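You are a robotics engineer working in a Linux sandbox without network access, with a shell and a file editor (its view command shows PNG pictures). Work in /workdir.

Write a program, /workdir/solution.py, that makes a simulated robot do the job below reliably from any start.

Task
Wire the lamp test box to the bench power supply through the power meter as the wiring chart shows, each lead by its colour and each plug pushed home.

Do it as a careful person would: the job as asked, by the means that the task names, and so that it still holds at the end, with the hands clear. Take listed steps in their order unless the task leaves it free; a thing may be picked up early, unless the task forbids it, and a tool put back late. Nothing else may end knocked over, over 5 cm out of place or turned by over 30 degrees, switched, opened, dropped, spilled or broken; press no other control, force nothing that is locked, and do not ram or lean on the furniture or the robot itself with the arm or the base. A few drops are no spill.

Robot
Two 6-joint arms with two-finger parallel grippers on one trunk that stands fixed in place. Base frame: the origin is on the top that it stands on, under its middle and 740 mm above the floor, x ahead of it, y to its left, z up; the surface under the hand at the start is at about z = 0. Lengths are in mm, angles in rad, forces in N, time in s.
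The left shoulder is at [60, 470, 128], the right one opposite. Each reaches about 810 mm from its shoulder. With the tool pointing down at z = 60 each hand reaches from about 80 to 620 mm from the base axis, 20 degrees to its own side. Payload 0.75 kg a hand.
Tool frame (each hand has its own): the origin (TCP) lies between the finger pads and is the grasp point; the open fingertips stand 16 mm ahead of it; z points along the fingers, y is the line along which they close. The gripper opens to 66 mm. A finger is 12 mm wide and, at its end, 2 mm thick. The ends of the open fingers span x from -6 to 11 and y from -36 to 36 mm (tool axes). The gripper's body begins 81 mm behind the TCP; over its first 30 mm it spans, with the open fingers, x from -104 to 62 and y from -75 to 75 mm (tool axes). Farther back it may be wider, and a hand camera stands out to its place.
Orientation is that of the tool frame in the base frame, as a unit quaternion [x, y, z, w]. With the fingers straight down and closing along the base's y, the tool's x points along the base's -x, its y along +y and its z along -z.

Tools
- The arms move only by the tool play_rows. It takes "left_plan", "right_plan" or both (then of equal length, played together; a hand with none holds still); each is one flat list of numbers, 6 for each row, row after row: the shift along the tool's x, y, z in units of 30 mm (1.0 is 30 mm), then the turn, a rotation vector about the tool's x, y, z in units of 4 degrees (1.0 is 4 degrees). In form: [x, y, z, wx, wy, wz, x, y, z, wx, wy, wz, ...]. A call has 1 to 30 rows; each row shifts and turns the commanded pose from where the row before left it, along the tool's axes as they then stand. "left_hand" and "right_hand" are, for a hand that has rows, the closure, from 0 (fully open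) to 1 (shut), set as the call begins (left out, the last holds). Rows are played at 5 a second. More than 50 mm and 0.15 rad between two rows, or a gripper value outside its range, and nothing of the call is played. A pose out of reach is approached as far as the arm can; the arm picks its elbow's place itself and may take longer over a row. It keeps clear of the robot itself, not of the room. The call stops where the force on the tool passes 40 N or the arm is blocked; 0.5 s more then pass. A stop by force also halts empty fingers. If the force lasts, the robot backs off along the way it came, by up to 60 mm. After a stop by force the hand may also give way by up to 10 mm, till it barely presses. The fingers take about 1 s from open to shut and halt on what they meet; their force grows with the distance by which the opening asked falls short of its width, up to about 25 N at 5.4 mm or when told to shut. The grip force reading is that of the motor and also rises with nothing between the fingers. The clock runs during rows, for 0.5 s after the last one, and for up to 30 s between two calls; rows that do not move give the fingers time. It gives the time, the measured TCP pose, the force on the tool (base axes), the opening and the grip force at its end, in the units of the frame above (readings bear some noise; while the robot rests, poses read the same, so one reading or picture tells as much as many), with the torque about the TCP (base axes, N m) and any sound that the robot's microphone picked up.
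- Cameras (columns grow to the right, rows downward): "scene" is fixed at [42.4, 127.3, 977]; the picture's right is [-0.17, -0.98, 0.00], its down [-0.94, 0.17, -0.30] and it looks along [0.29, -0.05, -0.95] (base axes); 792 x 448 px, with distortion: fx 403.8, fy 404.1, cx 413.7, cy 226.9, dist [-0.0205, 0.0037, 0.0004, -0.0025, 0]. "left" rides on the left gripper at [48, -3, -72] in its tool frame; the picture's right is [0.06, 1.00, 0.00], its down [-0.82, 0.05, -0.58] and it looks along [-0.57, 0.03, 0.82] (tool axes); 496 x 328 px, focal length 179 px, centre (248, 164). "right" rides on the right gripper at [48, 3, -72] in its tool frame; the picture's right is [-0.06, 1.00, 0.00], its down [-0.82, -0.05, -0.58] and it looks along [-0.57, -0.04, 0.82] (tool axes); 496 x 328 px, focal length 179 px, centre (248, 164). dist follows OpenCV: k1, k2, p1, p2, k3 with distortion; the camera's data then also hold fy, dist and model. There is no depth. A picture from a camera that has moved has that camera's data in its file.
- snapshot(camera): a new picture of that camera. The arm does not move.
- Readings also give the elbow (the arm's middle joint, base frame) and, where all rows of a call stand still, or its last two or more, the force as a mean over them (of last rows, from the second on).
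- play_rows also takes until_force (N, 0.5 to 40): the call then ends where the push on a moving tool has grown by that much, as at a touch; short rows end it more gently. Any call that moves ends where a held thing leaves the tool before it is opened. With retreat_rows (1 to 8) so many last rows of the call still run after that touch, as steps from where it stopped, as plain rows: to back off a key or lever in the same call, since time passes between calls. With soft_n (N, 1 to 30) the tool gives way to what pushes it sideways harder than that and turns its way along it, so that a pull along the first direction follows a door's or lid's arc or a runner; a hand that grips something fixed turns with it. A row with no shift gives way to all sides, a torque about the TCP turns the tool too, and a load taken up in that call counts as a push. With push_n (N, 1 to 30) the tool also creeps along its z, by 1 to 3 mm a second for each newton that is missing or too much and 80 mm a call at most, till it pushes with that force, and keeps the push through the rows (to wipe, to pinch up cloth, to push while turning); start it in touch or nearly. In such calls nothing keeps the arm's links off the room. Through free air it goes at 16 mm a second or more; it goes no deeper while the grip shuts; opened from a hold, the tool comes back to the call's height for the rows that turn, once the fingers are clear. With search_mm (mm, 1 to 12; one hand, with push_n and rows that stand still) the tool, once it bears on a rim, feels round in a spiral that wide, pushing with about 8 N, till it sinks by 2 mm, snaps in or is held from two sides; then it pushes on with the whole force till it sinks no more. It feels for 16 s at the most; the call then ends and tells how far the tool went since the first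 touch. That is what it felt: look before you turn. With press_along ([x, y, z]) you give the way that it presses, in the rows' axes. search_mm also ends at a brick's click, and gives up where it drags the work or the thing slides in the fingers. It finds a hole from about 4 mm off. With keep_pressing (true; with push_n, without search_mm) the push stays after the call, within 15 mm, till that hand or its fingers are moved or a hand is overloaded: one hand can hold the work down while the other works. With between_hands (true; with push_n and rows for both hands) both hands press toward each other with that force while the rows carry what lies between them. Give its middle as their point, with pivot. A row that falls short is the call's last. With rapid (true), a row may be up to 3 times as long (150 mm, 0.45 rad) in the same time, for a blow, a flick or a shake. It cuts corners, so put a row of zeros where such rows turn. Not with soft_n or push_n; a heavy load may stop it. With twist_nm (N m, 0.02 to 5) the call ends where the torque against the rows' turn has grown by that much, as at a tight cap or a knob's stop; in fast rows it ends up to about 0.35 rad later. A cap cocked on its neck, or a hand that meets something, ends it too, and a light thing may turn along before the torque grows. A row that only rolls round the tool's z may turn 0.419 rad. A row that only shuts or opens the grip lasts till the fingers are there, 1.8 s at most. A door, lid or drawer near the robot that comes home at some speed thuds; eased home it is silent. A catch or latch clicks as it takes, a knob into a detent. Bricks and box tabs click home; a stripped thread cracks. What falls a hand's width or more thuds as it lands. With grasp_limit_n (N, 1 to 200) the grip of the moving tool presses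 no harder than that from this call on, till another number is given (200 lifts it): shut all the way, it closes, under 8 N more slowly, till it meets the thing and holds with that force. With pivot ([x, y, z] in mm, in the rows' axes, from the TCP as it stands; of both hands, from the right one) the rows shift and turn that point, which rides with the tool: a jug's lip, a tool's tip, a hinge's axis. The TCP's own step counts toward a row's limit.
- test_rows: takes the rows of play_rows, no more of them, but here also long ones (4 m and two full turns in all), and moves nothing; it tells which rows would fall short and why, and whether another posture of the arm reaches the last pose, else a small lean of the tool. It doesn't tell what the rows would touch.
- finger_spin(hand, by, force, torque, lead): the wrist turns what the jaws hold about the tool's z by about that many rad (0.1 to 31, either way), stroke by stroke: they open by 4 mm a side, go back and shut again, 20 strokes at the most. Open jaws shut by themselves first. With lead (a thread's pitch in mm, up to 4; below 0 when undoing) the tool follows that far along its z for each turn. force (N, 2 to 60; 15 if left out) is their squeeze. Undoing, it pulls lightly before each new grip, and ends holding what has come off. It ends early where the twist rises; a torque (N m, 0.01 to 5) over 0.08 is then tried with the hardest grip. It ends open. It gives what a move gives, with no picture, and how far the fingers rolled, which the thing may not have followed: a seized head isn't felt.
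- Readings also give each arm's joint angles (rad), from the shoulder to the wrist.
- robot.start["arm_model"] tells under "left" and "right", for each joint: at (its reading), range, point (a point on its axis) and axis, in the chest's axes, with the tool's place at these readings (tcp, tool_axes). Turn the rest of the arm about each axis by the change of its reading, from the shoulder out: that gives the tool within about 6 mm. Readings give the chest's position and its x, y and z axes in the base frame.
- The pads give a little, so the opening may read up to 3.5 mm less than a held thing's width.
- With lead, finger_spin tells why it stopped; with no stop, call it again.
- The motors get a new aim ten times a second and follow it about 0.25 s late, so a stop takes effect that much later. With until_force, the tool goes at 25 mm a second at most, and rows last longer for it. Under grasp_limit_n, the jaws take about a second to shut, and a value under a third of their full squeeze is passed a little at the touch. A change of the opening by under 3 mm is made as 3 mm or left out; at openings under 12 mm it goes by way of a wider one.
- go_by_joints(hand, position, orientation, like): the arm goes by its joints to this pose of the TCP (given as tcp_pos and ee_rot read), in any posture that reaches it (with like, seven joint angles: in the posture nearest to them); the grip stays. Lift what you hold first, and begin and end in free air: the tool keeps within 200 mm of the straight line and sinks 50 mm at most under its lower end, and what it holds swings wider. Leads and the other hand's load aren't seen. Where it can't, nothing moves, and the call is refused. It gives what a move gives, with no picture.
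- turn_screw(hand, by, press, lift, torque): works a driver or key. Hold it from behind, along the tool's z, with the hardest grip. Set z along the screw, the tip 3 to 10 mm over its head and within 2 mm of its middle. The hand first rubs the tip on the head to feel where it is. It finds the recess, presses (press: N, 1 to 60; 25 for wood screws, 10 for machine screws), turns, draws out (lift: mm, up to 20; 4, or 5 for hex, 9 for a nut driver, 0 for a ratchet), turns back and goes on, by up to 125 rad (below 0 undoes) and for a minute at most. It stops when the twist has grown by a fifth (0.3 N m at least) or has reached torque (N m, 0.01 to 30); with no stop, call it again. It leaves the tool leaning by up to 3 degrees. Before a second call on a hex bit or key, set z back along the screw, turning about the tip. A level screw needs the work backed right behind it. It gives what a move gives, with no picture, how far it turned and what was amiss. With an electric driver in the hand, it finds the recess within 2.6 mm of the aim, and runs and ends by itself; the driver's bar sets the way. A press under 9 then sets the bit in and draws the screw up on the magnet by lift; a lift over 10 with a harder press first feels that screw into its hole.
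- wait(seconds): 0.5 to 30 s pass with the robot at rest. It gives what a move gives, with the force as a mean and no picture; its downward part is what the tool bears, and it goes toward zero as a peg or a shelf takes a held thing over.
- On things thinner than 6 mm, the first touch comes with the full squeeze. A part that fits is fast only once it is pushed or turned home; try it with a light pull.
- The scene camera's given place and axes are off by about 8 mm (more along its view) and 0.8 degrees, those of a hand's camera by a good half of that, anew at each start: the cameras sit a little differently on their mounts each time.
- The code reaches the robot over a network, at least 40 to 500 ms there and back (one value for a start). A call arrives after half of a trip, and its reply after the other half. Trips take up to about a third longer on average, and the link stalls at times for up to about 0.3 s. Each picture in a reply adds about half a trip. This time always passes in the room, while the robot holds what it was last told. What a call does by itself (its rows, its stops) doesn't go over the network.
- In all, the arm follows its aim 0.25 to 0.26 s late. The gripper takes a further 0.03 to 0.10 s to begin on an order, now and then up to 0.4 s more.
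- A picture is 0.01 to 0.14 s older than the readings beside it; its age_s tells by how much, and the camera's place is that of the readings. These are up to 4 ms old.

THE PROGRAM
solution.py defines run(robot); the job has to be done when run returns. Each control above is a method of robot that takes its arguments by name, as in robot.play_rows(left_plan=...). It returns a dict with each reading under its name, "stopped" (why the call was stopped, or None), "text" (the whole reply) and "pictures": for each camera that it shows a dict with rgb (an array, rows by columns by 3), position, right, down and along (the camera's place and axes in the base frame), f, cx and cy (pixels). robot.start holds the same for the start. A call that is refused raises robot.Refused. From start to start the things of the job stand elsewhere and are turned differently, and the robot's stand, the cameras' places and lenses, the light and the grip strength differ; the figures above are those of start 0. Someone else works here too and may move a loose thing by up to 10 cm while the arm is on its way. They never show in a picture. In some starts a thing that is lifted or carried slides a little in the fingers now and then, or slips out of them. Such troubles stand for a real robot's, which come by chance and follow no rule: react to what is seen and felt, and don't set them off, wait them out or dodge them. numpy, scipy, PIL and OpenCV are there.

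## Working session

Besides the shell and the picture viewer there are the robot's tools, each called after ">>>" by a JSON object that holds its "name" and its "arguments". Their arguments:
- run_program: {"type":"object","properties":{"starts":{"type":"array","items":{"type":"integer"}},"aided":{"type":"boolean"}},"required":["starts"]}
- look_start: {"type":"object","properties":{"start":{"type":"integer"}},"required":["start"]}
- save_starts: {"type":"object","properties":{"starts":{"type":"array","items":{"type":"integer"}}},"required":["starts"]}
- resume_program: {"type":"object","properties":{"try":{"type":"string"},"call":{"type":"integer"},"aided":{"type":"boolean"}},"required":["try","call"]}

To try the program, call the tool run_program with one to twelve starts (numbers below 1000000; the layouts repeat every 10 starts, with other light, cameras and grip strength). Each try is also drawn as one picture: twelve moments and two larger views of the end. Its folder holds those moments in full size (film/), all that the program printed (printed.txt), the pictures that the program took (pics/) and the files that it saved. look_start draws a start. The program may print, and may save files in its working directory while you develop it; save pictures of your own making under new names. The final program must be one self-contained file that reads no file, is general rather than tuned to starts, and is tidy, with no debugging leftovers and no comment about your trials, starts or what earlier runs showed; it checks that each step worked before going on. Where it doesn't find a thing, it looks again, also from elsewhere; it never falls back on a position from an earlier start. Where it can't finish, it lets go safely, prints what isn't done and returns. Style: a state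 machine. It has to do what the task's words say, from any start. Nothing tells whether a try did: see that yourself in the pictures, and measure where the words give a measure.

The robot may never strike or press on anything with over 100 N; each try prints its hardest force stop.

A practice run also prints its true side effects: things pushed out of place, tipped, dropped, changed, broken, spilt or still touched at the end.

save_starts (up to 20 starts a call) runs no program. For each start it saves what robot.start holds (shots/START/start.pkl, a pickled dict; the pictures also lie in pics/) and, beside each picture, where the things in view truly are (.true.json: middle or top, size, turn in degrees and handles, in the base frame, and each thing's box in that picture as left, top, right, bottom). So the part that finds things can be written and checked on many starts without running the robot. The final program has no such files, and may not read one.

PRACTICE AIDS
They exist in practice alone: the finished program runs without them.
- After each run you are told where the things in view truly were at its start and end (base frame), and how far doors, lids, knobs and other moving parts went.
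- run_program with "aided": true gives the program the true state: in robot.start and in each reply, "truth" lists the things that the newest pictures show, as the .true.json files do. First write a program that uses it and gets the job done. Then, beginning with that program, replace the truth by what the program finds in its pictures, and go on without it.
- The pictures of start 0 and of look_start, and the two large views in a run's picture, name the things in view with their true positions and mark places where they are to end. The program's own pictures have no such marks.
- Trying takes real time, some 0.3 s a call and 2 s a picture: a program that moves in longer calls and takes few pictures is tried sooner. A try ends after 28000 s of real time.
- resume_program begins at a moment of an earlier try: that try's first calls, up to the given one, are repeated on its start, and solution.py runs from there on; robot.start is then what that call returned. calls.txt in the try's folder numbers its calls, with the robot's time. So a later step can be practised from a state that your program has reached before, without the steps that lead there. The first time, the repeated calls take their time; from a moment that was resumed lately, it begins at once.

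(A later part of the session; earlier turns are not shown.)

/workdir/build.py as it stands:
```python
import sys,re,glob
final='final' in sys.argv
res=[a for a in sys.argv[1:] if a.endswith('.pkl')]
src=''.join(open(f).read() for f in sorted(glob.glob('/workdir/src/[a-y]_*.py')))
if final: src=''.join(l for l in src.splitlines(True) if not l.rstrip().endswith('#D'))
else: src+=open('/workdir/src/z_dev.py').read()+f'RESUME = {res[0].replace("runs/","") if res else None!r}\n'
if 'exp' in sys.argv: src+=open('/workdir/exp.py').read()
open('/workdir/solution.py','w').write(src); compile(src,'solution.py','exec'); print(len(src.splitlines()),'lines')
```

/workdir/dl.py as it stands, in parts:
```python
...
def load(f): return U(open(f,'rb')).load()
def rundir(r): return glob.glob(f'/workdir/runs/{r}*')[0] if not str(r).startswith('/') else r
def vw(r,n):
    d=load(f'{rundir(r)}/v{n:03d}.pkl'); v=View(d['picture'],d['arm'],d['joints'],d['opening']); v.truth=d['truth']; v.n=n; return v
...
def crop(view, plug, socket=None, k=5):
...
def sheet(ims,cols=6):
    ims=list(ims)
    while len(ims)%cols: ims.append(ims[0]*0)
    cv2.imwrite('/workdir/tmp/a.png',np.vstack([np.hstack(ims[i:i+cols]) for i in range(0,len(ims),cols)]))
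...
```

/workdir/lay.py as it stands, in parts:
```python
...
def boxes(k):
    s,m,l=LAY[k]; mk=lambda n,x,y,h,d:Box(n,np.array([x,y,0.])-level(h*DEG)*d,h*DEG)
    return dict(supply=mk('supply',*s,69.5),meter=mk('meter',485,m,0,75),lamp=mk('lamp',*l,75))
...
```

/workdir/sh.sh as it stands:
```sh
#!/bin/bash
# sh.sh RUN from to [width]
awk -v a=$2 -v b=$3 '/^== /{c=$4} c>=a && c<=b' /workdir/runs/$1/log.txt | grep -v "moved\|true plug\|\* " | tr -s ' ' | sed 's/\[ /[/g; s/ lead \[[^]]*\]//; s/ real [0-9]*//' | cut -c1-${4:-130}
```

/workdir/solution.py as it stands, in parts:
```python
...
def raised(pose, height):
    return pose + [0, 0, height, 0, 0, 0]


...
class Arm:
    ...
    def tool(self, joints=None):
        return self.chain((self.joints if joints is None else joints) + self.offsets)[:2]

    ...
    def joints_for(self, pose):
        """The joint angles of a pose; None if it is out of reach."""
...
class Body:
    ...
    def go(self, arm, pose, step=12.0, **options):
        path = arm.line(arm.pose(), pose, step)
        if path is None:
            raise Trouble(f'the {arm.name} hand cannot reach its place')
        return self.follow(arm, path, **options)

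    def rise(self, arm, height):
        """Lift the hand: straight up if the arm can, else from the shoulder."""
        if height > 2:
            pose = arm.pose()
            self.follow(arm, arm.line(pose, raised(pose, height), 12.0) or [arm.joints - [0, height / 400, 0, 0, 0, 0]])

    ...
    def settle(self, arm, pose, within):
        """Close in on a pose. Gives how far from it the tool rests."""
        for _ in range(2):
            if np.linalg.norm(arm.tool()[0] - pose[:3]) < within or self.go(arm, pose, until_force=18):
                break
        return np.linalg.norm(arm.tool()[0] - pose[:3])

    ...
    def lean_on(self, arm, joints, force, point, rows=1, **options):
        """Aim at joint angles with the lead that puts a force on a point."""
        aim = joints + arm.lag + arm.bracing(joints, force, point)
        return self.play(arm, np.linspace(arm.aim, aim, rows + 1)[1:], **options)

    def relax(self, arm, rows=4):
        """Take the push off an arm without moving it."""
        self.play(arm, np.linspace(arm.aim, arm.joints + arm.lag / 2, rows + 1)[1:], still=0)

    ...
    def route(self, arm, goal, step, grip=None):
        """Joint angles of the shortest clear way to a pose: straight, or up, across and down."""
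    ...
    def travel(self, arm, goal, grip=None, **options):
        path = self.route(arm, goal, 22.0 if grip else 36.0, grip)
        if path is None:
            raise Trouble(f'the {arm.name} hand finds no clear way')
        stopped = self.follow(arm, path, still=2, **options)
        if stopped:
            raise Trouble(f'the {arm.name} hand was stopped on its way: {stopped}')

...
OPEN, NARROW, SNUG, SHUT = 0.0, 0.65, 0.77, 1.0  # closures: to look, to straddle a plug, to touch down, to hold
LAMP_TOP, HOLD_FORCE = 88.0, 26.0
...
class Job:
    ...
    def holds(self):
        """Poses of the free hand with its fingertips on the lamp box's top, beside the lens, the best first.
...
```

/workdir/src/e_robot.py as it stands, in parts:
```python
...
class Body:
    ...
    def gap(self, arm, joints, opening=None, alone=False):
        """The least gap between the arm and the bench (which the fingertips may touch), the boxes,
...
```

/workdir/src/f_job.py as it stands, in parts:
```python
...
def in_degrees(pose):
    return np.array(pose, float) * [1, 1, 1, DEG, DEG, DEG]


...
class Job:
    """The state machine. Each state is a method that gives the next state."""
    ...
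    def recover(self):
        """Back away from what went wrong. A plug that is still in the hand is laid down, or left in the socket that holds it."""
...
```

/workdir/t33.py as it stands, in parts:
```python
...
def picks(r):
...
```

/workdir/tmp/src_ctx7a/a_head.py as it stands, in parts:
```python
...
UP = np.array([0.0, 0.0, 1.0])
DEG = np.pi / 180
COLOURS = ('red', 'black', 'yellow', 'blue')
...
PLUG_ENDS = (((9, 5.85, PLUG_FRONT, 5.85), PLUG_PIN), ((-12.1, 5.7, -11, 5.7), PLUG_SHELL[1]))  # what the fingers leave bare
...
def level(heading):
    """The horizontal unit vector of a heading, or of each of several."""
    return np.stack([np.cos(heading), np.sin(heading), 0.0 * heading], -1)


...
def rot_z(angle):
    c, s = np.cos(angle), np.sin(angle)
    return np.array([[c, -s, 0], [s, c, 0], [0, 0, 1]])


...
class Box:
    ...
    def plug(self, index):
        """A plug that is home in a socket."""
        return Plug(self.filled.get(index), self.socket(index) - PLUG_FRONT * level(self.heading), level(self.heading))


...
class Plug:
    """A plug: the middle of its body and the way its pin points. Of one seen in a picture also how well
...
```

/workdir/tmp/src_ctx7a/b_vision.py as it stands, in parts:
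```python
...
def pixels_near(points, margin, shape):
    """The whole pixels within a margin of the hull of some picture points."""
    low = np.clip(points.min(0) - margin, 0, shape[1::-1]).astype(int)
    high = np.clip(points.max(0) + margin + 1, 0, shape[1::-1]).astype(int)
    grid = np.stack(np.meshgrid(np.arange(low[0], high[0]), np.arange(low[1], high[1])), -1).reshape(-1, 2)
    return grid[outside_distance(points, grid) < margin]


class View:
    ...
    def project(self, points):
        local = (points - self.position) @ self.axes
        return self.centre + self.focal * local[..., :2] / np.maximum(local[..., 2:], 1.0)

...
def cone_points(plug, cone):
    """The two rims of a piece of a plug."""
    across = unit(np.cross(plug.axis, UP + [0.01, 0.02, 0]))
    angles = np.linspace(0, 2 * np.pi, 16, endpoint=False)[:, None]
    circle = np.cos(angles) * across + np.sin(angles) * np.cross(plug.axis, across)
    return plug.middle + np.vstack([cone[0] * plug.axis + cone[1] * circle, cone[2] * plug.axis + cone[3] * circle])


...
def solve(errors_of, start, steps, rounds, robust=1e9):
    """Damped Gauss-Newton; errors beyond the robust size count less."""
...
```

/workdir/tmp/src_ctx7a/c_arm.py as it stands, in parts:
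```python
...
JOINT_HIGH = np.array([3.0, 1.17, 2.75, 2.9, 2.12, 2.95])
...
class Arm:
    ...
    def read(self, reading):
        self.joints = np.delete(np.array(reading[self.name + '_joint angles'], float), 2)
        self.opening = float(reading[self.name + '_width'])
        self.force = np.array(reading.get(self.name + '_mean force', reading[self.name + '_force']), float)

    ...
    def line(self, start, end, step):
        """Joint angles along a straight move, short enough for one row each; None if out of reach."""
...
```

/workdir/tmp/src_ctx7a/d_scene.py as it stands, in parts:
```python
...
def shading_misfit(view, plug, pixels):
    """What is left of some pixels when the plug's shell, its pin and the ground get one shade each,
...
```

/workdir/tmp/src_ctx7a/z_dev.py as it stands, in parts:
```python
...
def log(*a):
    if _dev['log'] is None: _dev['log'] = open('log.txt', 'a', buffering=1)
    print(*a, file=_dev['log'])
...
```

View /workdir/tmp/a.png

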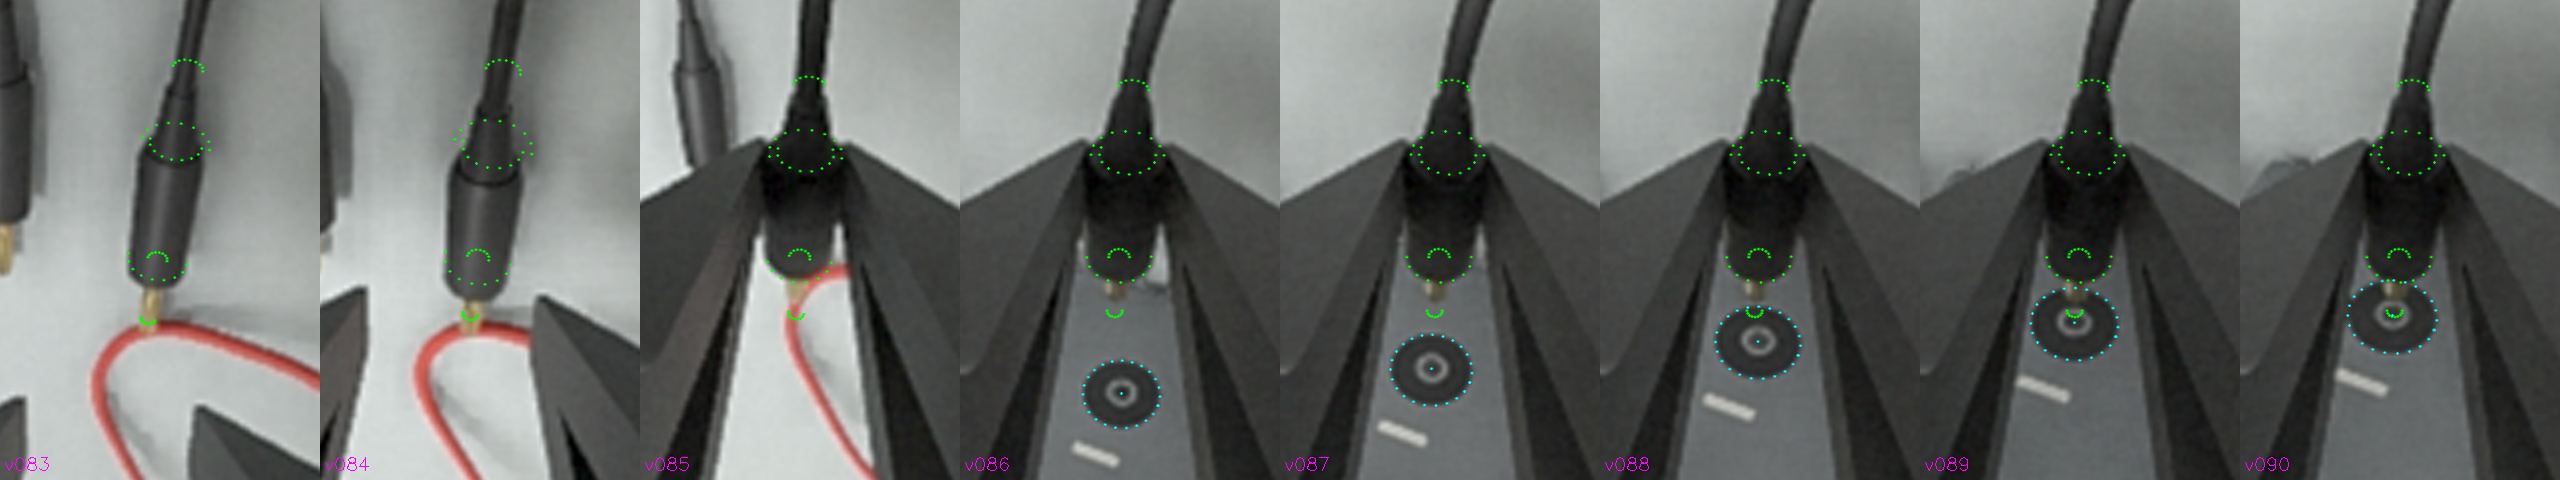

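```bash
cd /workdir && cat > t38.py <<'EOF'
import glob,re,numpy as np
rows=[]
for d in sorted(glob.glob('runs/02[5-9]*')+glob.glob('runs/03*')):
    L=open(d+'/log.txt').read().splitlines(); col=None; g=None; first=True
    for l in L:
        if l.startswith('move '): col=l.split()[1]; g=None
        if l.startswith('      * '): v=l.split()[2]
        if l.startswith('in hand'): ih=[float(x) for x in re.findall(r'-?\d+\.\d*',l)[:3]]
        if l.startswith('grip ('): g=[float(x) for x in re.findall(r'-?\d+\.\d*',l)]; gv=v
        if l.startswith('entered') and g:
            e=float(l.split()[1].split('>')[-1]); rows.append((d[5:],gv,col,ih,g,e)); g=None
A=np.array([[r[4][0]-r[3][0],r[4][2],r[4][3],r[5]] for r in rows]); C=np.array([r[2] for r in rows])
for c in ('red','black','yellow','blue'):
    a=A[C==c]; print(c,len(a),'along',np.percentile(a[:,0],[2,50,98]).round(1),'up',np.percentile(a[:,1],[2,50,98]).round(1),'tilt',np.percentile(a[:,2],[2,50,98]).round(1),'miss',(a[:,3]>-6.5).sum())
for r,a in zip(rows,A):
    if abs(a[0])>4 or abs(a[1]+13)>4 or abs(a[2]-24)>13: print(*r)
EOF
python t38.py; python build.py runs/036_start58/state0294_carry.pkl
```

```text
red 90 along [-0.9  1.8  5. ] up [-15.6 -13.   -9.1] tilt [17.3 24.9 28.4] miss 4
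black 95 along [-0.4  2.3 10. ] up [-16.4 -12.9  -9.1] tilt [20.2 24.4 27.5] miss 5
yellow 99 along [-2.   1.9  3.8] up [-15.6 -12.6 -11.2] tilt [16.7 24.1 27.6] miss 14
blue 101 along [-3.3  1.   4.2] up [-15.  -12.6  -8.2] tilt [16.6 23.9 25.5] miss 15
025_start21 v054 blue [3.9, -3.1, -12.0] [-0.1, -0.4, -8.0, 24.8, 3.3, 3.67] 4.1
025_start21 v059 blue [3.9, -3.1, -12.0] [0.6, 0.1, -8.0, 23.4, -0.0, 4.27] -1.6
025_start21 v064 blue [3.9, -3.1, -12.0] [0.1, 0.1, -8.2, 15.8, -0.5, 5.87] -1.0
025_start21 v133 black [5.1, -1.3, -12.1] [-1.1, -0.2, -11.0, 23.5, 0.6, 7.55] -10.5
025_start21 v168 black [4.3, -4.8, -11.9] [5.6, -0.4, -8.9, 26.2, -0.1, 8.67] -4.0
025_start24 v065 black [4.6, -1.0, -14.1] [10.2, -0.5, -13.7, 24.7, 0.7, 8.42] -7.9
025_start26 v111 blue [4.4, -2.4, -11.6] [8.6, 0.2, -11.8, 22.8, 0.6, 4.15] -10.7
025_start28 v066 black [4.2, -3.6, -14.7] [11.0, 0.3, -14.2, 25.0, 0.6, 7.14] -11.9
025_start29 v118 red [5.7, -0.8, -11.7] [4.7, 0.4, -8.8, 17.4, 0.8, 7.88] -5.7
025_start29 v191 black [5.6, 2.3, -12.5] [13.5, 0.6, -12.2, 29.2, 1.0, 7.34] -10.8
025_start29 v201 black [4.2, -2.3, -11.8] [10.6, 1.0, -11.6, 24.5, -0.2, 12.17] -12.7
029_start34 v065 black [5.2, 1.1, -12.2] [9.6, 0.1, -12.5, 25.7, -0.1, 6.9] -11.1
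029_start36 v035 red [5.5, -3.5, -13.7] [10.0, 0.3, -14.9, 24.6, -0.1, 11.6] -11.0
029_start38 v065 black [5.7, 0.2, -13.1] [9.8, -0.1, -14.5, 23.3, -0.9, 6.7] -10.3
029_start39 v227 black [4.7, -1.9, -12.5] [8.9, 0.6, -14.8, 23.8, 1.3, 2.8, 2.7] -9.7
029_start42 v067 red [5.7, 0.1, -13.5] [11.2, 0.5, -14.0, 25.3, -0.6, 10.9] -10.1
029_start42 v097 black [5.4, 4.9, -13.1] [9.7, 0.5, -14.4, 22.8, 0.2, 11.2] -9.2
030_start40 v077 red [3.9, 0.2, -12.5] [8.6, -0.4, -13.2, 25.5, -0.0, 10.7] -10.6
030_start40 v146 blue [0.1, -1.6, -14.0] [4.4, -0.5, -13.7, 24.7, 0.0, 12.0] -11.4
030_start41 v099 black [4.0, 2.9, -13.3] [13.8, -0.9, -19.9, 14.3, -0.2, 9.4] -9.5
030_start43 v087 black [4.6, 2.3, -11.8] [13.4, 0.1, -14.6, 22.9, -1.2, 7.1] -8.5
030_start45 v131 red [5.2, -3.1, -11.5] [9.5, -0.0, -12.2, 24.9, -1.4, 9.9] -10.4
030_start47 v140 black [6.4, 0.4, -11.3] [11.2, -0.0, -14.2, 23.5, -1.1, 11.3] -11.5
030_start47 v150 black [5.7, -2.3, -11.4] [11.0, 0.0, -14.7, 24.1, -1.0, 14.0] -13.0
030_start49 v092 blue [4.3, -1.6, -14.1] [10.5, -0.9, -14.1, 20.7, -1.3, 5.7] -8.1
030_start49 v156 black [5.9, 1.1, -14.9] [17.6, 0.6, -14.5, 26.7, -0.4, 4.6] -9.2
030_start52 v074 black [6.4, 3.6, -11.9] [12.1, -0.1, -14.4, 22.0, -0.7, 10.3] -10.1
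030_start52 v084 black [6.2, 2.8, -12.3] [11.3, 0.0, -12.9, 24.0, -0.1, 14.0] -11.9
031_start44 v109 red [4.2, 1.7, -14.2] [12.6, 0.0, -14.6, 27.2, -0.5, 7.4] -11.1
033_start47 v097 red [4.6, -0.5, -13.6] [9.5, 0.1, -14.2, 25.9, -0.5, 12.8] -11.5
033_start47 v147 black [6.0, -1.9, -12.1] [10.6, 0.0, -14.5, 24.0, -1.1, 10.6] -11.1
033_start47 v157 black [4.1, -1.6, -11.5] [8.9, 0.0, -14.4, 25.0, -1.2, 15.3] -12.5
035_start49 v170 black [4.3, 3.2, -12.6] [8.9, 0.5, -12.5, 21.0, -0.3, 9.0] -11.7
036_start50 v055 black [4.7, -0.5, -12.0] [9.1, -0.1, -13.7, 23.7, 0.2, 11.0] -11.7
036_start51 v035 yellow [5.1, -0.9, -13.0] [9.7, 0.4, -14.2, 24.7, 0.5, 7.0] -11.8
036_start54 v067 black [4.9, -1.8, -12.9] [10.9, -1.1, -14.0, 23.5, -1.5, 7.2] -10.4
036_start56 v035 red [4.1, -1.6, -13.3] [8.4, 0.3, -14.3, 25.3, -0.2, 12.3] -10.5
036_start58 v087 black [5.2, -3.5, -14.4] [16.8, 0.5, -24.2, 12.7, -0.5, 9.2] -9.1
036_start58 v099 black [4.5, 1.0, -13.7] [13.6, 0.1, -13.8, 27.4, -1.7, 7.0] -11.9
036_start59 v103 black [4.9, -5.0, -13.9] [13.5, 0.5, -14.9, 23.6, 0.4, 7.2] -11.7
036_start59 v115 black [5.5, -0.9, -12.2] [14.7, 0.4, -12.9, 24.4, -0.4, 9.8] -13.2
2190 lines
```

```bash
cd /workdir && cat > t39.py <<'EOF'
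from dl import *
import re
VERBOSE[0]=0
def pickviews(d):
    L=open(d+'/log.txt').read().splitlines(); out=[]; cur=None
    for l in L:
        if l.startswith('move '): col=l.split()[1]; cur=None
        if l.startswith('      * '): v=int(l.split()[2][1:])
        if l.startswith('plug ['):
            n=[float(x) for x in re.findall(r'-?\d+\.\d*',l)]; cur=dict(d=d,v=v,col=col,plug=Plug(col,np.array(n[:3]),level(n[3]*DEG)),match=n[4])
        if l.startswith('in hand') and cur: cur['ih']=[float(x) for x in re.findall(r'-?\d+\.\d*',l)[:3]]
        if l.startswith('grip (') and cur and 'ih' in cur: cur['g']=[float(x) for x in re.findall(r'-?\d+\.\d*',l)]; out.append(cur); cur=None
    return out
P=[p for d in sorted(glob.glob('/workdir/runs/029*')+glob.glob('/workdir/runs/03*')) for p in pickviews(d)]
if __name__=='__main__':
    Q=sorted(P,key=lambda p:p['ih'][0]-p['g'][0])[:10]
    ims=[]
    for p in Q:
        v=vw(p['d'],p['v']); print(p['d'][14:],p['v'],p['col'],v.arm.name,p['match'],round(p['g'][0]-p['ih'][0],1))
        ims.append(crop(v,Plug(p['col'],p['plug'].middle,p['plug'].axis),k=4)[:300,55:205])
    sheet(ims,10)
EOF
python t39.py
```

```text
036_start58 84 black left 0.84 11.0
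030_start41 96 black left 0.84 9.6
030_start44 29 black left 0.86 9.0
030_start43 84 black left 0.83 8.3
031_start44 106 red left 0.94 7.8
030_start46 111 black left 0.85 7.3
036_start59 100 black left 0.75 7.1
036_start59 112 black left 0.85 7.1
030_start49 120 black left 0.87 6.3
036_start58 96 black left 0.78 5.8
```

View /workdir/tmp/a.png

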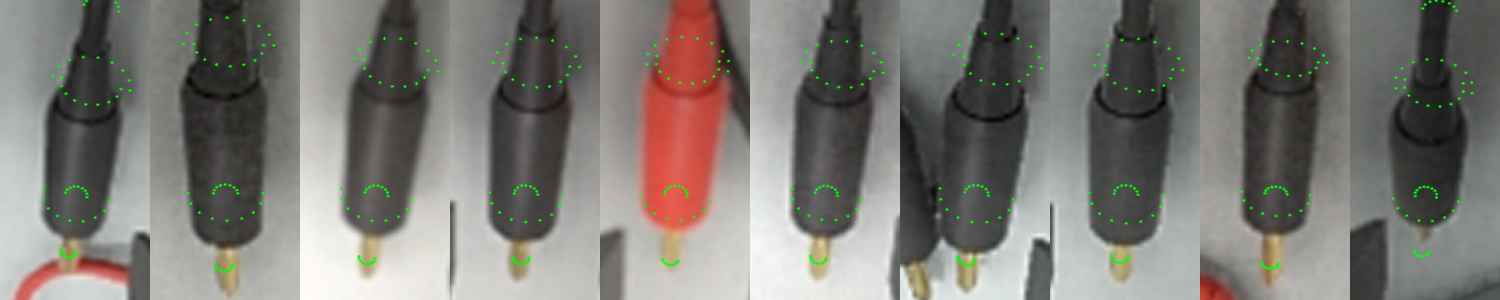

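```bash
cd /workdir && cat > t40.py <<'EOF'
from t39 import *
def refine(view, plug, parts, zs):
    across = np.cross(UP, plug.axis)
    def plug_at(v): return replace(plug, middle=plug.middle + v[0]*plug.axis + v[1]*across + v[3]*UP, axis=rot_z(v[2]*DEG)@plug.axis)
    def windows_for(trials):
        W=[]
        for cones in parts:
            o=[view.project(cone_points(plug_at(v), c)) for v in trials for c in cones]
            px=pixels_near(np.vstack(o),4,view.light.shape); W.append(px[view.free[px[:,1],px[:,0]]])
        return W
    def misfit(v): return np.concatenate([shading_misfit(view, plug_at(v), px)[0].ravel()/0.2 for px in W]+[v/[5,1,2,zs]])
    trials=[np.array([a,0,0,0.]) for a in (-3,0,3,6)]
    W=windows_for(trials); v=min(trials,key=lambda v:np.log1p((misfit(v)/.5)**2).sum())
    for _ in range(2):
        W=windows_for([v]); v=solve(misfit,v,np.full(4,.02),8,robust=.5)
    return v
R=[]
for p in P:
    v=vw(p['d'],p['v']); e=p['g'][0]-p['ih'][0]
    a=refine(v,p['plug'],PLUG_ENDS[:1],.01); b=refine(v,p['plug'],PLUG_ENDS,.01); c=refine(v,p['plug'],PLUG_ENDS,1.0)
    R.append([COLOURS.index(p['col']),v.arm.side,e,e-a[0],e-b[0],e-c[0],c[3],a[1],b[1]])
R=np.array(R); np.save('tmp/R.npy',R)
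for k,c in enumerate(COLOURS):
    for s in (1,-1):
        r=R[(R[:,0]==k)&(R[:,1]==s)]
        if len(r)>3: print(c,s,len(r),*[f'{r[:,j].mean():.1f}±{r[:,j].std():.1f}[{r[:,j].min():.0f},{r[:,j].max():.0f}]' for j in range(2,9)])
EOF
time python t40.py
```

```text
red 1 106 2.3±1.2[-1,8] 1.5±1.3[-2,6] 1.4±1.3[-2,5] 0.8±0.8[-1,4] -0.6±1.0[-3,2] -0.0±0.1[-1,0] 0.0±0.1[-0,0]
black 1 101 3.1±2.1[-1,11] 1.5±1.6[-2,6] 1.5±1.5[-1,6] 1.1±1.4[-6,6] -0.4±1.6[-8,2] -0.1±0.1[-1,0] -0.1±0.1[-0,0]
yellow 1 32 1.7±0.7[0,3] 1.2±0.8[-1,3] 0.8±0.7[-1,2] -0.9±0.8[-4,0] -1.8±0.9[-4,0] 0.1±0.1[-0,0] 0.0±0.1[-0,0]
yellow -1 52 1.6±1.0[-1,4] 1.0±1.2[-3,4] 0.6±1.0[-3,3] -1.1±1.1[-4,2] -1.6±1.1[-4,1] 0.0±0.1[-0,0] 0.0±0.1[-0,0]
blue 1 46 1.0±1.5[-5,3] 0.3±2.5[-13,4] 0.4±2.5[-13,4] 0.8±1.3[-5,3] 0.3±1.5[-3,6] -0.0±0.1[-0,0] -0.0±0.1[-0,0]
blue -1 71 1.2±1.1[-2,5] 0.7±1.5[-7,5] 0.8±1.4[-5,5] 1.2±0.8[-2,3] 0.3±1.1[-4,6] -0.0±0.1[-0,0] -0.0±0.1[-0,0]
real	1m40.871s
user	1m37.914s
sys	0m0.431s
```

```bash
cd /workdir && ./sh.sh 036_start54 283 323 110 | grep -v "^collar\|^grip" | sed -n 1,75p | grep -v "^ \. [0-9]* . \[[^]]*\] F \[[^]]*\] w [0-9.]*$"; echo; ./sh.sh 036_start62 244 268 110 | sed 's/ F \[[^]]*\]//'; echo; ./sh.sh 036_start59 176 196 110 | grep -v "^collar\|^grip" | head -24
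```

```text
== line_up call 283 t 463.6
 tip error [19.1 1.7 0.9]
 tip error [11.5 -1.3 -2.6]
 tip error [6.5 0.8 -1.8]
 tip error [1.8 -1.9 -1. ]
== enter call 292 t 470.4
NOTE wiggles -5.8
entered -3.7>-7.7 5.5
== push_home call 295 t 479.2
pushed 15 [19. 0.9] 
pushed 17 [27.2 -0.9] 
pushed 17 [14.4 1.6] 
pushed 19 [14.2 1.4] 
TROUBLE push_home the blue plug does not go home
== recover call 299 t 498.0
== release call 300 t 499.5
== next_lead call 306 t 511.8
== retake call 306 t 511.8
fit_box lamp 2 2 [-7.7 5. 9.5] 1.0
NOTE retake 3.7
== hold_lamp call 312 t 521.0
hold [433. -100. 104. -105. 43. 15.]
holding [-35.4 -18. -5. ] [6.62 -5. 24.38]
== push_home call 319 t 534.9
pushed 17 [16.1 -2.4] 
 . 321 r [384.3 -135.4 43.9] F [0.6 1.8 -0.4] w 10.6 stopped in row 8 (right hand): the force on the tool pass
pushed 19 [15.5 -1.7] 
holding [-2.3 -3.1 1.9] [-0.73 9.78 24.91]
 . 324 r [396.8 -136.2 45.3] F [-8.2 6.5 -8.4] w 10.6 heard: snap
pushed 21 [28.4 -3.9] snap

== hold_lamp call 246 t 404.6
hold [444. -116. 103. -60. 43. -30.]
 . 247 l [431.4 -119.2 120.1] w 0.0
 . 248 l [444.9 -114.5 105.9] w 0.0
 . 249 l [446. -116.9 105.6] w 0.0
 . 250 l [444.1 -116.1 107.8] w 0.0
 . 251 l [444. -117.7 103.2] w 0.0
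 . 252 l [428. -127.3 103.3] w 0.0
holding [-15.5 -11.1 3.8] [-7.14 17.42 24.3 ]
== line_up call 253 t 418.4
 . 254 r [348.1 -138.6 49.6] w 10.7
grip (array([5.5, -0.1, -12.9]), 24.2, 0.2) [3.2]
collar [-0.9 -0.2 -0.7] q 11.0
 tip error [20. 0.9 -0.9]
 . 256 r [351.3 -136.5 46.6] w 10.7
collar [-0.5 -0.1 0.9] q 7.8
 tip error [16.8 -1.6 2.9]
 . 258 r [353. -135.3 45.2] w 10.7
collar [-1. 0.1 0.4] q 7.5
 tip error [15.1 -2.9 4.8]
 . 260 r [355.6 -134.3 45. ] w 10.7
collar [-0.6 0.3 0.6] q 7.8
 tip error [12.4 -3.7 5.2]
== enter call 262 t 426.3
 . 263 r [359.4 -133.1 44.5] w 10.7
 . 264 r [363.9 -133.3 45.3] w 10.7
entered 8.5>4.1 7.5
== back_off call 264 t 430.3
 . 265 r [365.2 -134.3 44.6] w 10.7
 . 266 r [350.8 -149.1 47.9] w 10.7
wide 0.22 [-0. -12. -3.]
TROUBLE back_off the socket of the lamp is not where it was seen
== recover call 267 t 433.9
 . 268 r [350.5 -149. 48.5] w 10.7
 . 269 r [334.1 -133.6 67.5] w 10.7
 . 270 r [335.2 -134.3 68.9] w 10.7
 . 271 l [399.4 -145.2 96.5] w 0.0
 . 272 l [401.2 -147.7 140.7] w 0.0
 . 273 l [264.3 402.7 209.8] w 0.0

== hold_lamp call 176 t 360.9
hold [387. -125. 102. -90. 57. -15.]
 . 177 l [380.6 -123.8 123. ] F [-6.35 8.09 0.07] w 0.0
 . 178 l [383.5 -128.1 112.5] F [0.4 -1. 3. ] w 0.0
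 . 179 l [388.5 -124.2 108.8] F [0.3 -0.3 1.7] w 0.0
 . 180 l [389.4 -124.7 101.3] F [2.4 -2.7 4.4] w 0.0
 . 181 l [368. -135.3 101.6] F [5.53 -5.1 29.91] w 0.0
holding [-19.1 -10.3 2.2] [5.53 -5.1 29.91]
== line_up call 182 t 374.9
 . 183 r [305.8 -93.6 43.7] F [-1.5 10.7 -3.6] w 10.6
 tip error [31.9 -1.1 1. ]
 . 185 r [308.6 -92.4 44. ] F [-4.9 15. -5.6] w 10.6
 tip error [30.3 -5.2 1.3]
 . 187 r [309.7 -94.5 44.1] F [-10.2 18.1 -8.3] w 10.6
 tip error [28.4 -4.2 1.2]
 . 189 r [311.9 -94.7 45. ] F [0.9 2.1 -0.6] w 10.6 stopped in row 5 (right hand): the arm was blocked (hand o
 tip error [26.7 -4. 1.2]
== enter call 191 t 386.4
 . 192 r [332.4 -109.9 44.8] F [-1.3 4.2 -1.4] w 10.6
 . 193 r [332.7 -111.1 44.3] F [-12.34 6.13 2.21] w 10.6
entered 0.9>0.2 2.5
== back_off call 193 t 391.9
 . 194 r [332.4 -110.8 44.1] F [-0.1 0.7 0.9] w 10.6
 . 195 r [305.3 -95.5 47.2] F [-0.7 -5.9 1. ] w 10.6
```

```bash
cd /workdir && cat > t41.py <<'EOF'
import glob,re,numpy as np,sys
num=lambda l:[float(x) for x in re.findall(r'-?\d+\.?\d*',l)]
rows=[]
for d in sorted(sum((glob.glob('runs/'+a+'*') for a in sys.argv[1:]),[])):
    L=open(d+'/log.txt').read().splitlines(); cur=None
    for l in L:
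        if l.startswith('hold ['): cur=dict(d=d[5:],h=num(l),p=[]); rows.append(cur)
        if l.startswith('holding') and cur and 'o' not in cur: cur['o']=num(l)
        if l.startswith('pushed') and cur: cur['p'].append(num(l)[1])
        if l.startswith(('== release','== recover')): cur=None
rows=[r for r in rows if 'o' in r]
off=np.array([np.hypot(*r['o'][:2]) for r in rows]); print(len(rows),np.percentile(off,[10,25,50,75,90,100]).round(1))
import collections
G=collections.defaultdict(list)
for r,o in zip(rows,off): G[tuple(int(x) for x in r['h'][3:])].append((round(o),round(r['o'][5]),[round(x) for x in r['p']]))
for k in sorted(G): print(k,' '.join(f"{o}/{f}{str(p).replace(' ','')}" for o,f,p in G[k]))
EOF
python t41.py 029 030 036
```

```text
63 [ 0.6  1.4  6.  17.9 20.9 39.7]
(-105, 43, 15) 40/24[16,16,28]
(-90, 43, -15) 2/19[13,18] 8/27[18]
(-90, 57, -15) 9/30[19] 22/30[46]
(-75, 35, 0) 1/27[21] 4/37[30] 2/20[20] 1/26[22] 0/23[26]
(-75, 43, -30) 16/30[18] 6/32[17] 13/27[18]
(-75, 43, 0) 6/24[19]
(-60, 35, 0) 1/25[19] 2/27[18] 1/28[20] 2/27[18]
(-60, 43, -30) 23/29[22] 19/28[20] 18/28[19] 30/26[19,27,14,14] 19/24[] 22/29[22]
(-60, 43, -15) 6/29[19]
(-60, 43, 0) 2/28[19] 1/24[18] 3/30[22] 2/27[20] 2/29[19] 1/27[23]
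(-45, 35, -15) 0/27[22] 0/22[21]
(-45, 43, -15) 20/26[18] 1/26[19] 0/24[18] 3/30[21] 1/28[18] 18/28[18]
(-45, 50, -15) 16/26[18] 13/20[18] 15/27[20] 17/31[19] 19/27[18] 16/28[19]
(-45, 57, -15) 16/28[18]
(-30, 35, -30) 9/30[21] 19/26[19] 20/27[20]
(-30, 43, -30) 21/24[21] 19/26[21] 18/27[22] 16/24[19] 22/23[23] 16/24[21]
(-15, 25, -30) 1/28[23] 1/23[19] 0/26[22] 2/29[22] 1/22[20] 2/25[22] 1/28[22] 3/28[24]
```

```bash
cd /workdir && cat build.py; cat > exp2.py <<'EOF'
def experiment(job):
    body, arm = job.body, job.body.left
    H = job.holds(); picks = []
    for pose, spot in H[:200]:
        if all(np.abs(pose[3:] - p[3:]).max() > 14 * DEG for p, _ in picks) and body.route(arm, raised(pose, 25), 36.0): picks.append((pose, spot))
        if len(picks) == 4: break
    inward = level(job.boxes['lamp'].heading)
    for pose, spot in picks:
        for mode, ratio in ((1, .3), (2, .3), (2, .2), (1, .15)):
            body.travel(arm, raised(pose, 25), closure=SHUT); body.go(arm, raised(pose, 8)); body.settle(arm, raised(pose, 8), 2.5)
            p = raised(pose, -3); body.go(arm, p, step=3.0, free=False); a = (arm.tool()[0] - p[:3]).round()
            if mode == 2: body.lean_on(arm, arm.joints_for(p), -HOLD_FORCE * UP, spot, 4, still=1)
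            b = (arm.tool()[0] - p[:3]).round()
            body.lean_on(arm, arm.joints_for(p), -HOLD_FORCE * (UP + ratio * inward), spot, 6 if mode == 1 else 3, still=2)
            log('EXP', (pose[3:] / DEG).round(), ((spot - job.boxes['lamp'].foot) @ rot_z(job.boxes['lamp'].heading)).round()[:2], mode, ratio, a, b, (arm.tool()[0] - p[:3]).round(), arm.force.round())
            body.relax(arm); body.rise(arm, 30)
EOF
python build.py runs/036_start62/state0246_hold_lamp.pkl && cat exp2.py >> solution.py
```

```text
import sys,re,glob
final='final' in sys.argv
res=[a for a in sys.argv[1:] if a.endswith('.pkl')]
src=''.join(open(f).read() for f in sorted(glob.glob('/workdir/src/[a-y]_*.py')))
if final: src=''.join(l for l in src.splitlines(True) if not l.rstrip().endswith('#D'))
else: src+=open('/workdir/src/z_dev.py').read()+f'RESUME = {res[0].replace("runs/","") if res else None!r}\n'
if 'exp' in sys.argv: src+=open('/workdir/exp.py').read()
open('/workdir/solution.py','w').write(src); compile(src,'solution.py','exec'); print(len(src.splitlines()),'lines')
2190 lines
```

>>> {"name": "resume_program", "arguments": {"try": "036_start62", "call": 246, "aided": true}}

```text
start 62: the program ran to its end; ended at 599 s after 121 calls; force stops 0; side effects: rig blue lead b is still touched; picture: runs/037_start62/film.png
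truly, at the start (base frame, mm): red test lead middle [387.0, 300.0, 3.0]; red banana plug middle [320.0, 221.0, 6.0], turned -30.0 degrees; red banana plug middle [355.0, 202.0, 6.0], turned 152.0 degrees; black test lead middle [235.0, 168.0, 3.0]; black banana plug middle [204.0, 70.0, 6.0], turned -19.0 degrees; black banana plug middle [244.0, 66.0, 6.0], turned -9.0 degrees; yellow test lead middle [344.0, -111.0, 3.0]; yellow banana plug middle [319.0, -10.0, 6.0], turned -1.0 degrees; yellow banana plug middle [359.0, -8.0, 6.0], turned 2.0 degrees; blue test lead middle [244.0, -212.0, 3.0]; blue banana plug middle [223.0, -111.0, 6.0], turned -174.0 degrees; blue banana plug middle [263.0, -111.0, 6.0], turned -172.0 degrees; bench power supply middle [479.0, 220.0, 66.0], turned -90.0 degrees; lamp test box middle [476.0, -125.0, 48.0], turned -93.0 degrees; power meter middle [485.0, 50.0, 51.0], turned -90.0 degrees
truly, at the end (base frame, mm): red test lead middle [305.0, 176.0, 20.0]; red banana plug middle [401.0, 114.0, 36.0], turned -86.0 degrees; red banana plug middle [401.0, 241.0, 36.0], turned -91.0 degrees; black test lead middle [235.0, 168.0, 3.0]; black banana plug middle [204.0, 70.0, 6.0], turned -16.0 degrees; black banana plug middle [244.0, 66.0, 6.0], turned -10.0 degrees; yellow test lead middle [301.0, -35.0, 20.0]; yellow banana plug middle [401.0, 24.0, 36.0], turned 96.0 degrees; yellow banana plug middle [392.0, -101.0, 36.0], turned -93.0 degrees; blue test lead middle [232.0, -168.0, 10.0]; blue banana plug middle [224.0, -59.0, 6.0], turned 170.0 degrees; blue banana plug middle [342.0, -141.0, 33.0], turned -90.0 degrees; lamp test box middle [476.0, -125.0, 48.0], turned -93.0 degrees; power meter middle [486.0, 50.0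, 51.0], turned -90.0 degrees; bench power supply middle [480.0, 220.0, 66.0], turned -90.0 degrees; blue workshop t-shirt middle [328.0, -543.0, 44.0], its own corners (two of the hem, then the upper outer ends) [[422.0, -534.0, 4.0], [318.0, -562.0, 2.0], [409.0, -414.0, 12.0], [397.0, -602.0, 1.0]], the middle of its top edge [218.0, -510.0, 4.0], 12% lying open
```

```bash
cd /workdir && grep EXP runs/037*/log.txt | tr -s ' ' | sed 's/\[ /[/g; s/\.\([] ]\)/\1/g'
```

```text
EXP [-60 43 -30] [34 -8] 1 0.3 [0 -1 4] [0 -1 4] [-15 -11 4] [-5 14 25]
EXP [-60 43 -30] [34 -8] 2 0.3 [-1 -1 7] [0 -0 3] [-18 -11 4] [7 -3 26]
EXP [-60 43 -30] [34 -8] 2 0.2 [-1 -3 3] [-0 -4 3] [-18 -10 4] [4 -2 29]
EXP [-60 43 -30] [34 -8] 1 0.15 [1 -0 4] [1 -0 4] [-18 -10 3] [-9 13 27]
EXP [-45 57 -15] [120 -8] 1 0.3 [0 -0 2] [0 -0 2] [-12 -8 2] [-2 9 28]
EXP [-45 57 -15] [120 -8] 2 0.3 [-0 -2 5] [-0 -2 3] [-11 -11 3] [13 -10 27]
EXP [-45 57 -15] [120 -8] 2 0.2 [-1 -1 7] [-3 -3 3] [-11 -10 3] [-5 12 22]
EXP [-45 57 -15] [120 -8] 1 0.15 [2 -0 3] [2 -0 3] [-12 -11 3] [4 -4 28]
EXP [-30 57 -15] [120 4] 1 0.3 [1 0 2] [1 0 2] [-9 -10 2] [5 -1 30]
EXP [-30 57 -15] [120 4] 2 0.3 [-2 -2 3] [-2 -2 2] [-9 -7 3] [2 9 27]
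EXP [-30 57 -15] [120 4] 2 0.2 [1 -0 3] [1 -2 2] [-9 -9 3] [3 1 27]
EXP [-30 57 -15] [120 4] 1 0.15 [0 -0 13] [0 -0 13] [-9 -7 3] [4 -4 22]
EXP [-60 50 -15] [34 4] 1 0.3 [-0 -2 4] [-0 -2 4] [-30 -22 4] [6 -5 30]
EXP [-60 50 -15] [34 4] 2 0.3 [1 1 5] [3 1 3] [-29 -20 4] [3 -4 28]
EXP [-60 50 -15] [34 4] 2 0.2 [1 -1 4] [4 -1 3] [-15 -13 3] [2 -2 28]
EXP [-60 50 -15] [34 4] 1 0.15 [-1 -2 4] [-1 -2 4] [-18 -13 3] [-1 3 27]
```

```bash
cd /workdir && grep -v moved runs/036_start55/log.txt | head -42 | tr -s ' ' | sed 's/\[ /[/g; s/ lead \[[^]]*\]//; s/ F \[.*//' | grep -v "\* " | tr '\n' ';' | cut -c1-900; cat > t42.py <<'EOF'
from dl import *
for f in sorted(glob.glob(rundir('036_start55')+'/state*recover.pkl')):
    j=Job.__new__(Job); j.__dict__.update(load(f)[0]); b=j.body
    print(j.boxes.values(), b.right.tool()[0].round(), round(b.gap(b.right,b.right.joints)))
EOF
python t42.py
```

```text
== survey call 0 t 0 real 0; . 1 l [270.9 399.9 214.8];TROUBLE survey the right hand finds no clear way;== recover call 1 t 1.9 real 2;== next_lead call 1 t 1.9 real 2;== survey call 1 t 1.9 real 2;TROUBLE survey the right hand finds no clear way;== recover call 1 t 1.9 real 2;== next_lead call 1 t 1.9 real 2;== survey call 1 t 1.9 real 2; . 2 r [285.1 -59.9 206.1]; . 4 r [249.4 -69.8 136.4]; . 6 r [245. -31.6 147.2]; . 8 r [181.2 41.8 199.7]; . 10 r [240. 18.8 143.6]; . 12 r [248.5 80.4 128.5]; . 14 r [281.9 29. 187.5];mount right [41.9 3.5 -71.5] 7; . 16 r [268.6 -401.5 217.1]; . 17 l [278.6 400.7 208.3]; . 19 l [260.9 339.6 141.4]; . 21 l [239.6 279.8 142.8]; . 23 l [177.7 309.8 208.2]; . 25 l [287.7 231.8 207. ]; . 27 l [249.9 189.8 144.1]; . 29 l [251.7 160.4 135.3]; . 31 l [177.5 129.2 198.7];
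dict_values([]) [285. -37. 280.] 160
```

```bash
cd /workdir && cat >> t42.py <<'EOF'
a=b.right; print(a.joints, (a.pose()/[1,1,1,DEG,DEG,DEG]).round(), JOINT_HIGH)
for g in ((335,-130,190,0,0,0),(285,-200,210,0,0,0)):
    g=in_degrees(g); print([ (a.joints_for(a.pose()+(g-a.pose())*k).round(2)[[1,2,4]]) for k in (0,.25,.5,.75,1)], a.line(a.pose(),g,36.))
EOF
python t42.py; python - <<'EOF'
import pickle,glob
for f in sorted(glob.glob('/workdir/shots/*/start.pkl'))[:10]:
    s=pickle.load(open(f,'rb')); print(f.split('/')[-2], s['left_tcp_pos'], s['left_joint angles'][5], s['right_tcp_pos'], s['right_joint angles'][5],end=' | ')
print([j['range'] for j in s['arm_model']['right']['joints']] if 'joints' in s['arm_model']['right'] else str(s['arm_model']['right'])[:300])
EOF
```

```text
dict_values([]) [285. -37. 280.] 160
[1.091 0.735 0.236 0.003 2.196 1.08 ] [285. -37. 280.   1.  -1.  -1.] [3.   1.17 2.75 2.9  2.12 2.95]
[array([0.74, 0.24, 2.2 ]), array([0.48, 0.78, 1.9 ]), array([0.38, 1.02, 1.75]), array([0.32, 1.2 , 1.64]), array([0.27, 1.34, 1.53])] None
[array([0.74, 0.24, 2.2 ]), array([0.38, 0.93, 1.85]), array([0.21, 1.24, 1.7 ]), array([0.08, 1.47, 1.6 ]), array([-0.03,  1.66,  1.51])] None
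0 [337.8, 296.5, 255.4] 1.669 [346.0, -64.0, 253.7] 2.002 | 1 [351.3, 360.7, 318.1] 1.878 [300.3, -469.8, 324.0] 1.902 | 10 [323.7, 265.5, 275.4] 1.74 [300.3, -469.8, 324.6] 1.902 | 11 [375.2, 397.5, 256.2] 1.667 [300.4, -470.0, 324.1] 1.902 | 12 [311.5, 167.7, 288.7] 1.841 [331.8, -117.6, 253.6] 1.801 | 13 [255.6, 332.4, 349.6] 1.991 [300.3, -469.7, 323.9] 1.902 | 14 [305.9, 177.8, 255.0] 1.705 [333.6, -113.1, 253.4] 1.812 | 15 [315.7, 274.1, 255.5] 1.667 [300.2, -469.9, 323.9] 1.904 | 16 [298.0, 295.1, 301.0] 1.813 [300.6, -469.6, 324.1] 1.902 | 17 [299.8, 292.6, 348.3] 1.983 [285.5, -31.8, 253.2] 1.976 | {'at': [1.09485, 0.60319, 0.0, 0.5873, 0.0014, 1.97519, 1.08525], 'range': [[-3.05433, 3.05433], [-1.81514, 1.22173], [0.0, 0.0], [0.03491, 3.10669], [-3.05433, 3.05433], [-1.8326, 2.19911], [-3.05433, 3.05433]], 'point': [[60.0, -470.0, -48.0], [60.0, -470.0, 0.0], [60.0, -470.0, 0.0], [160.4, -275
```

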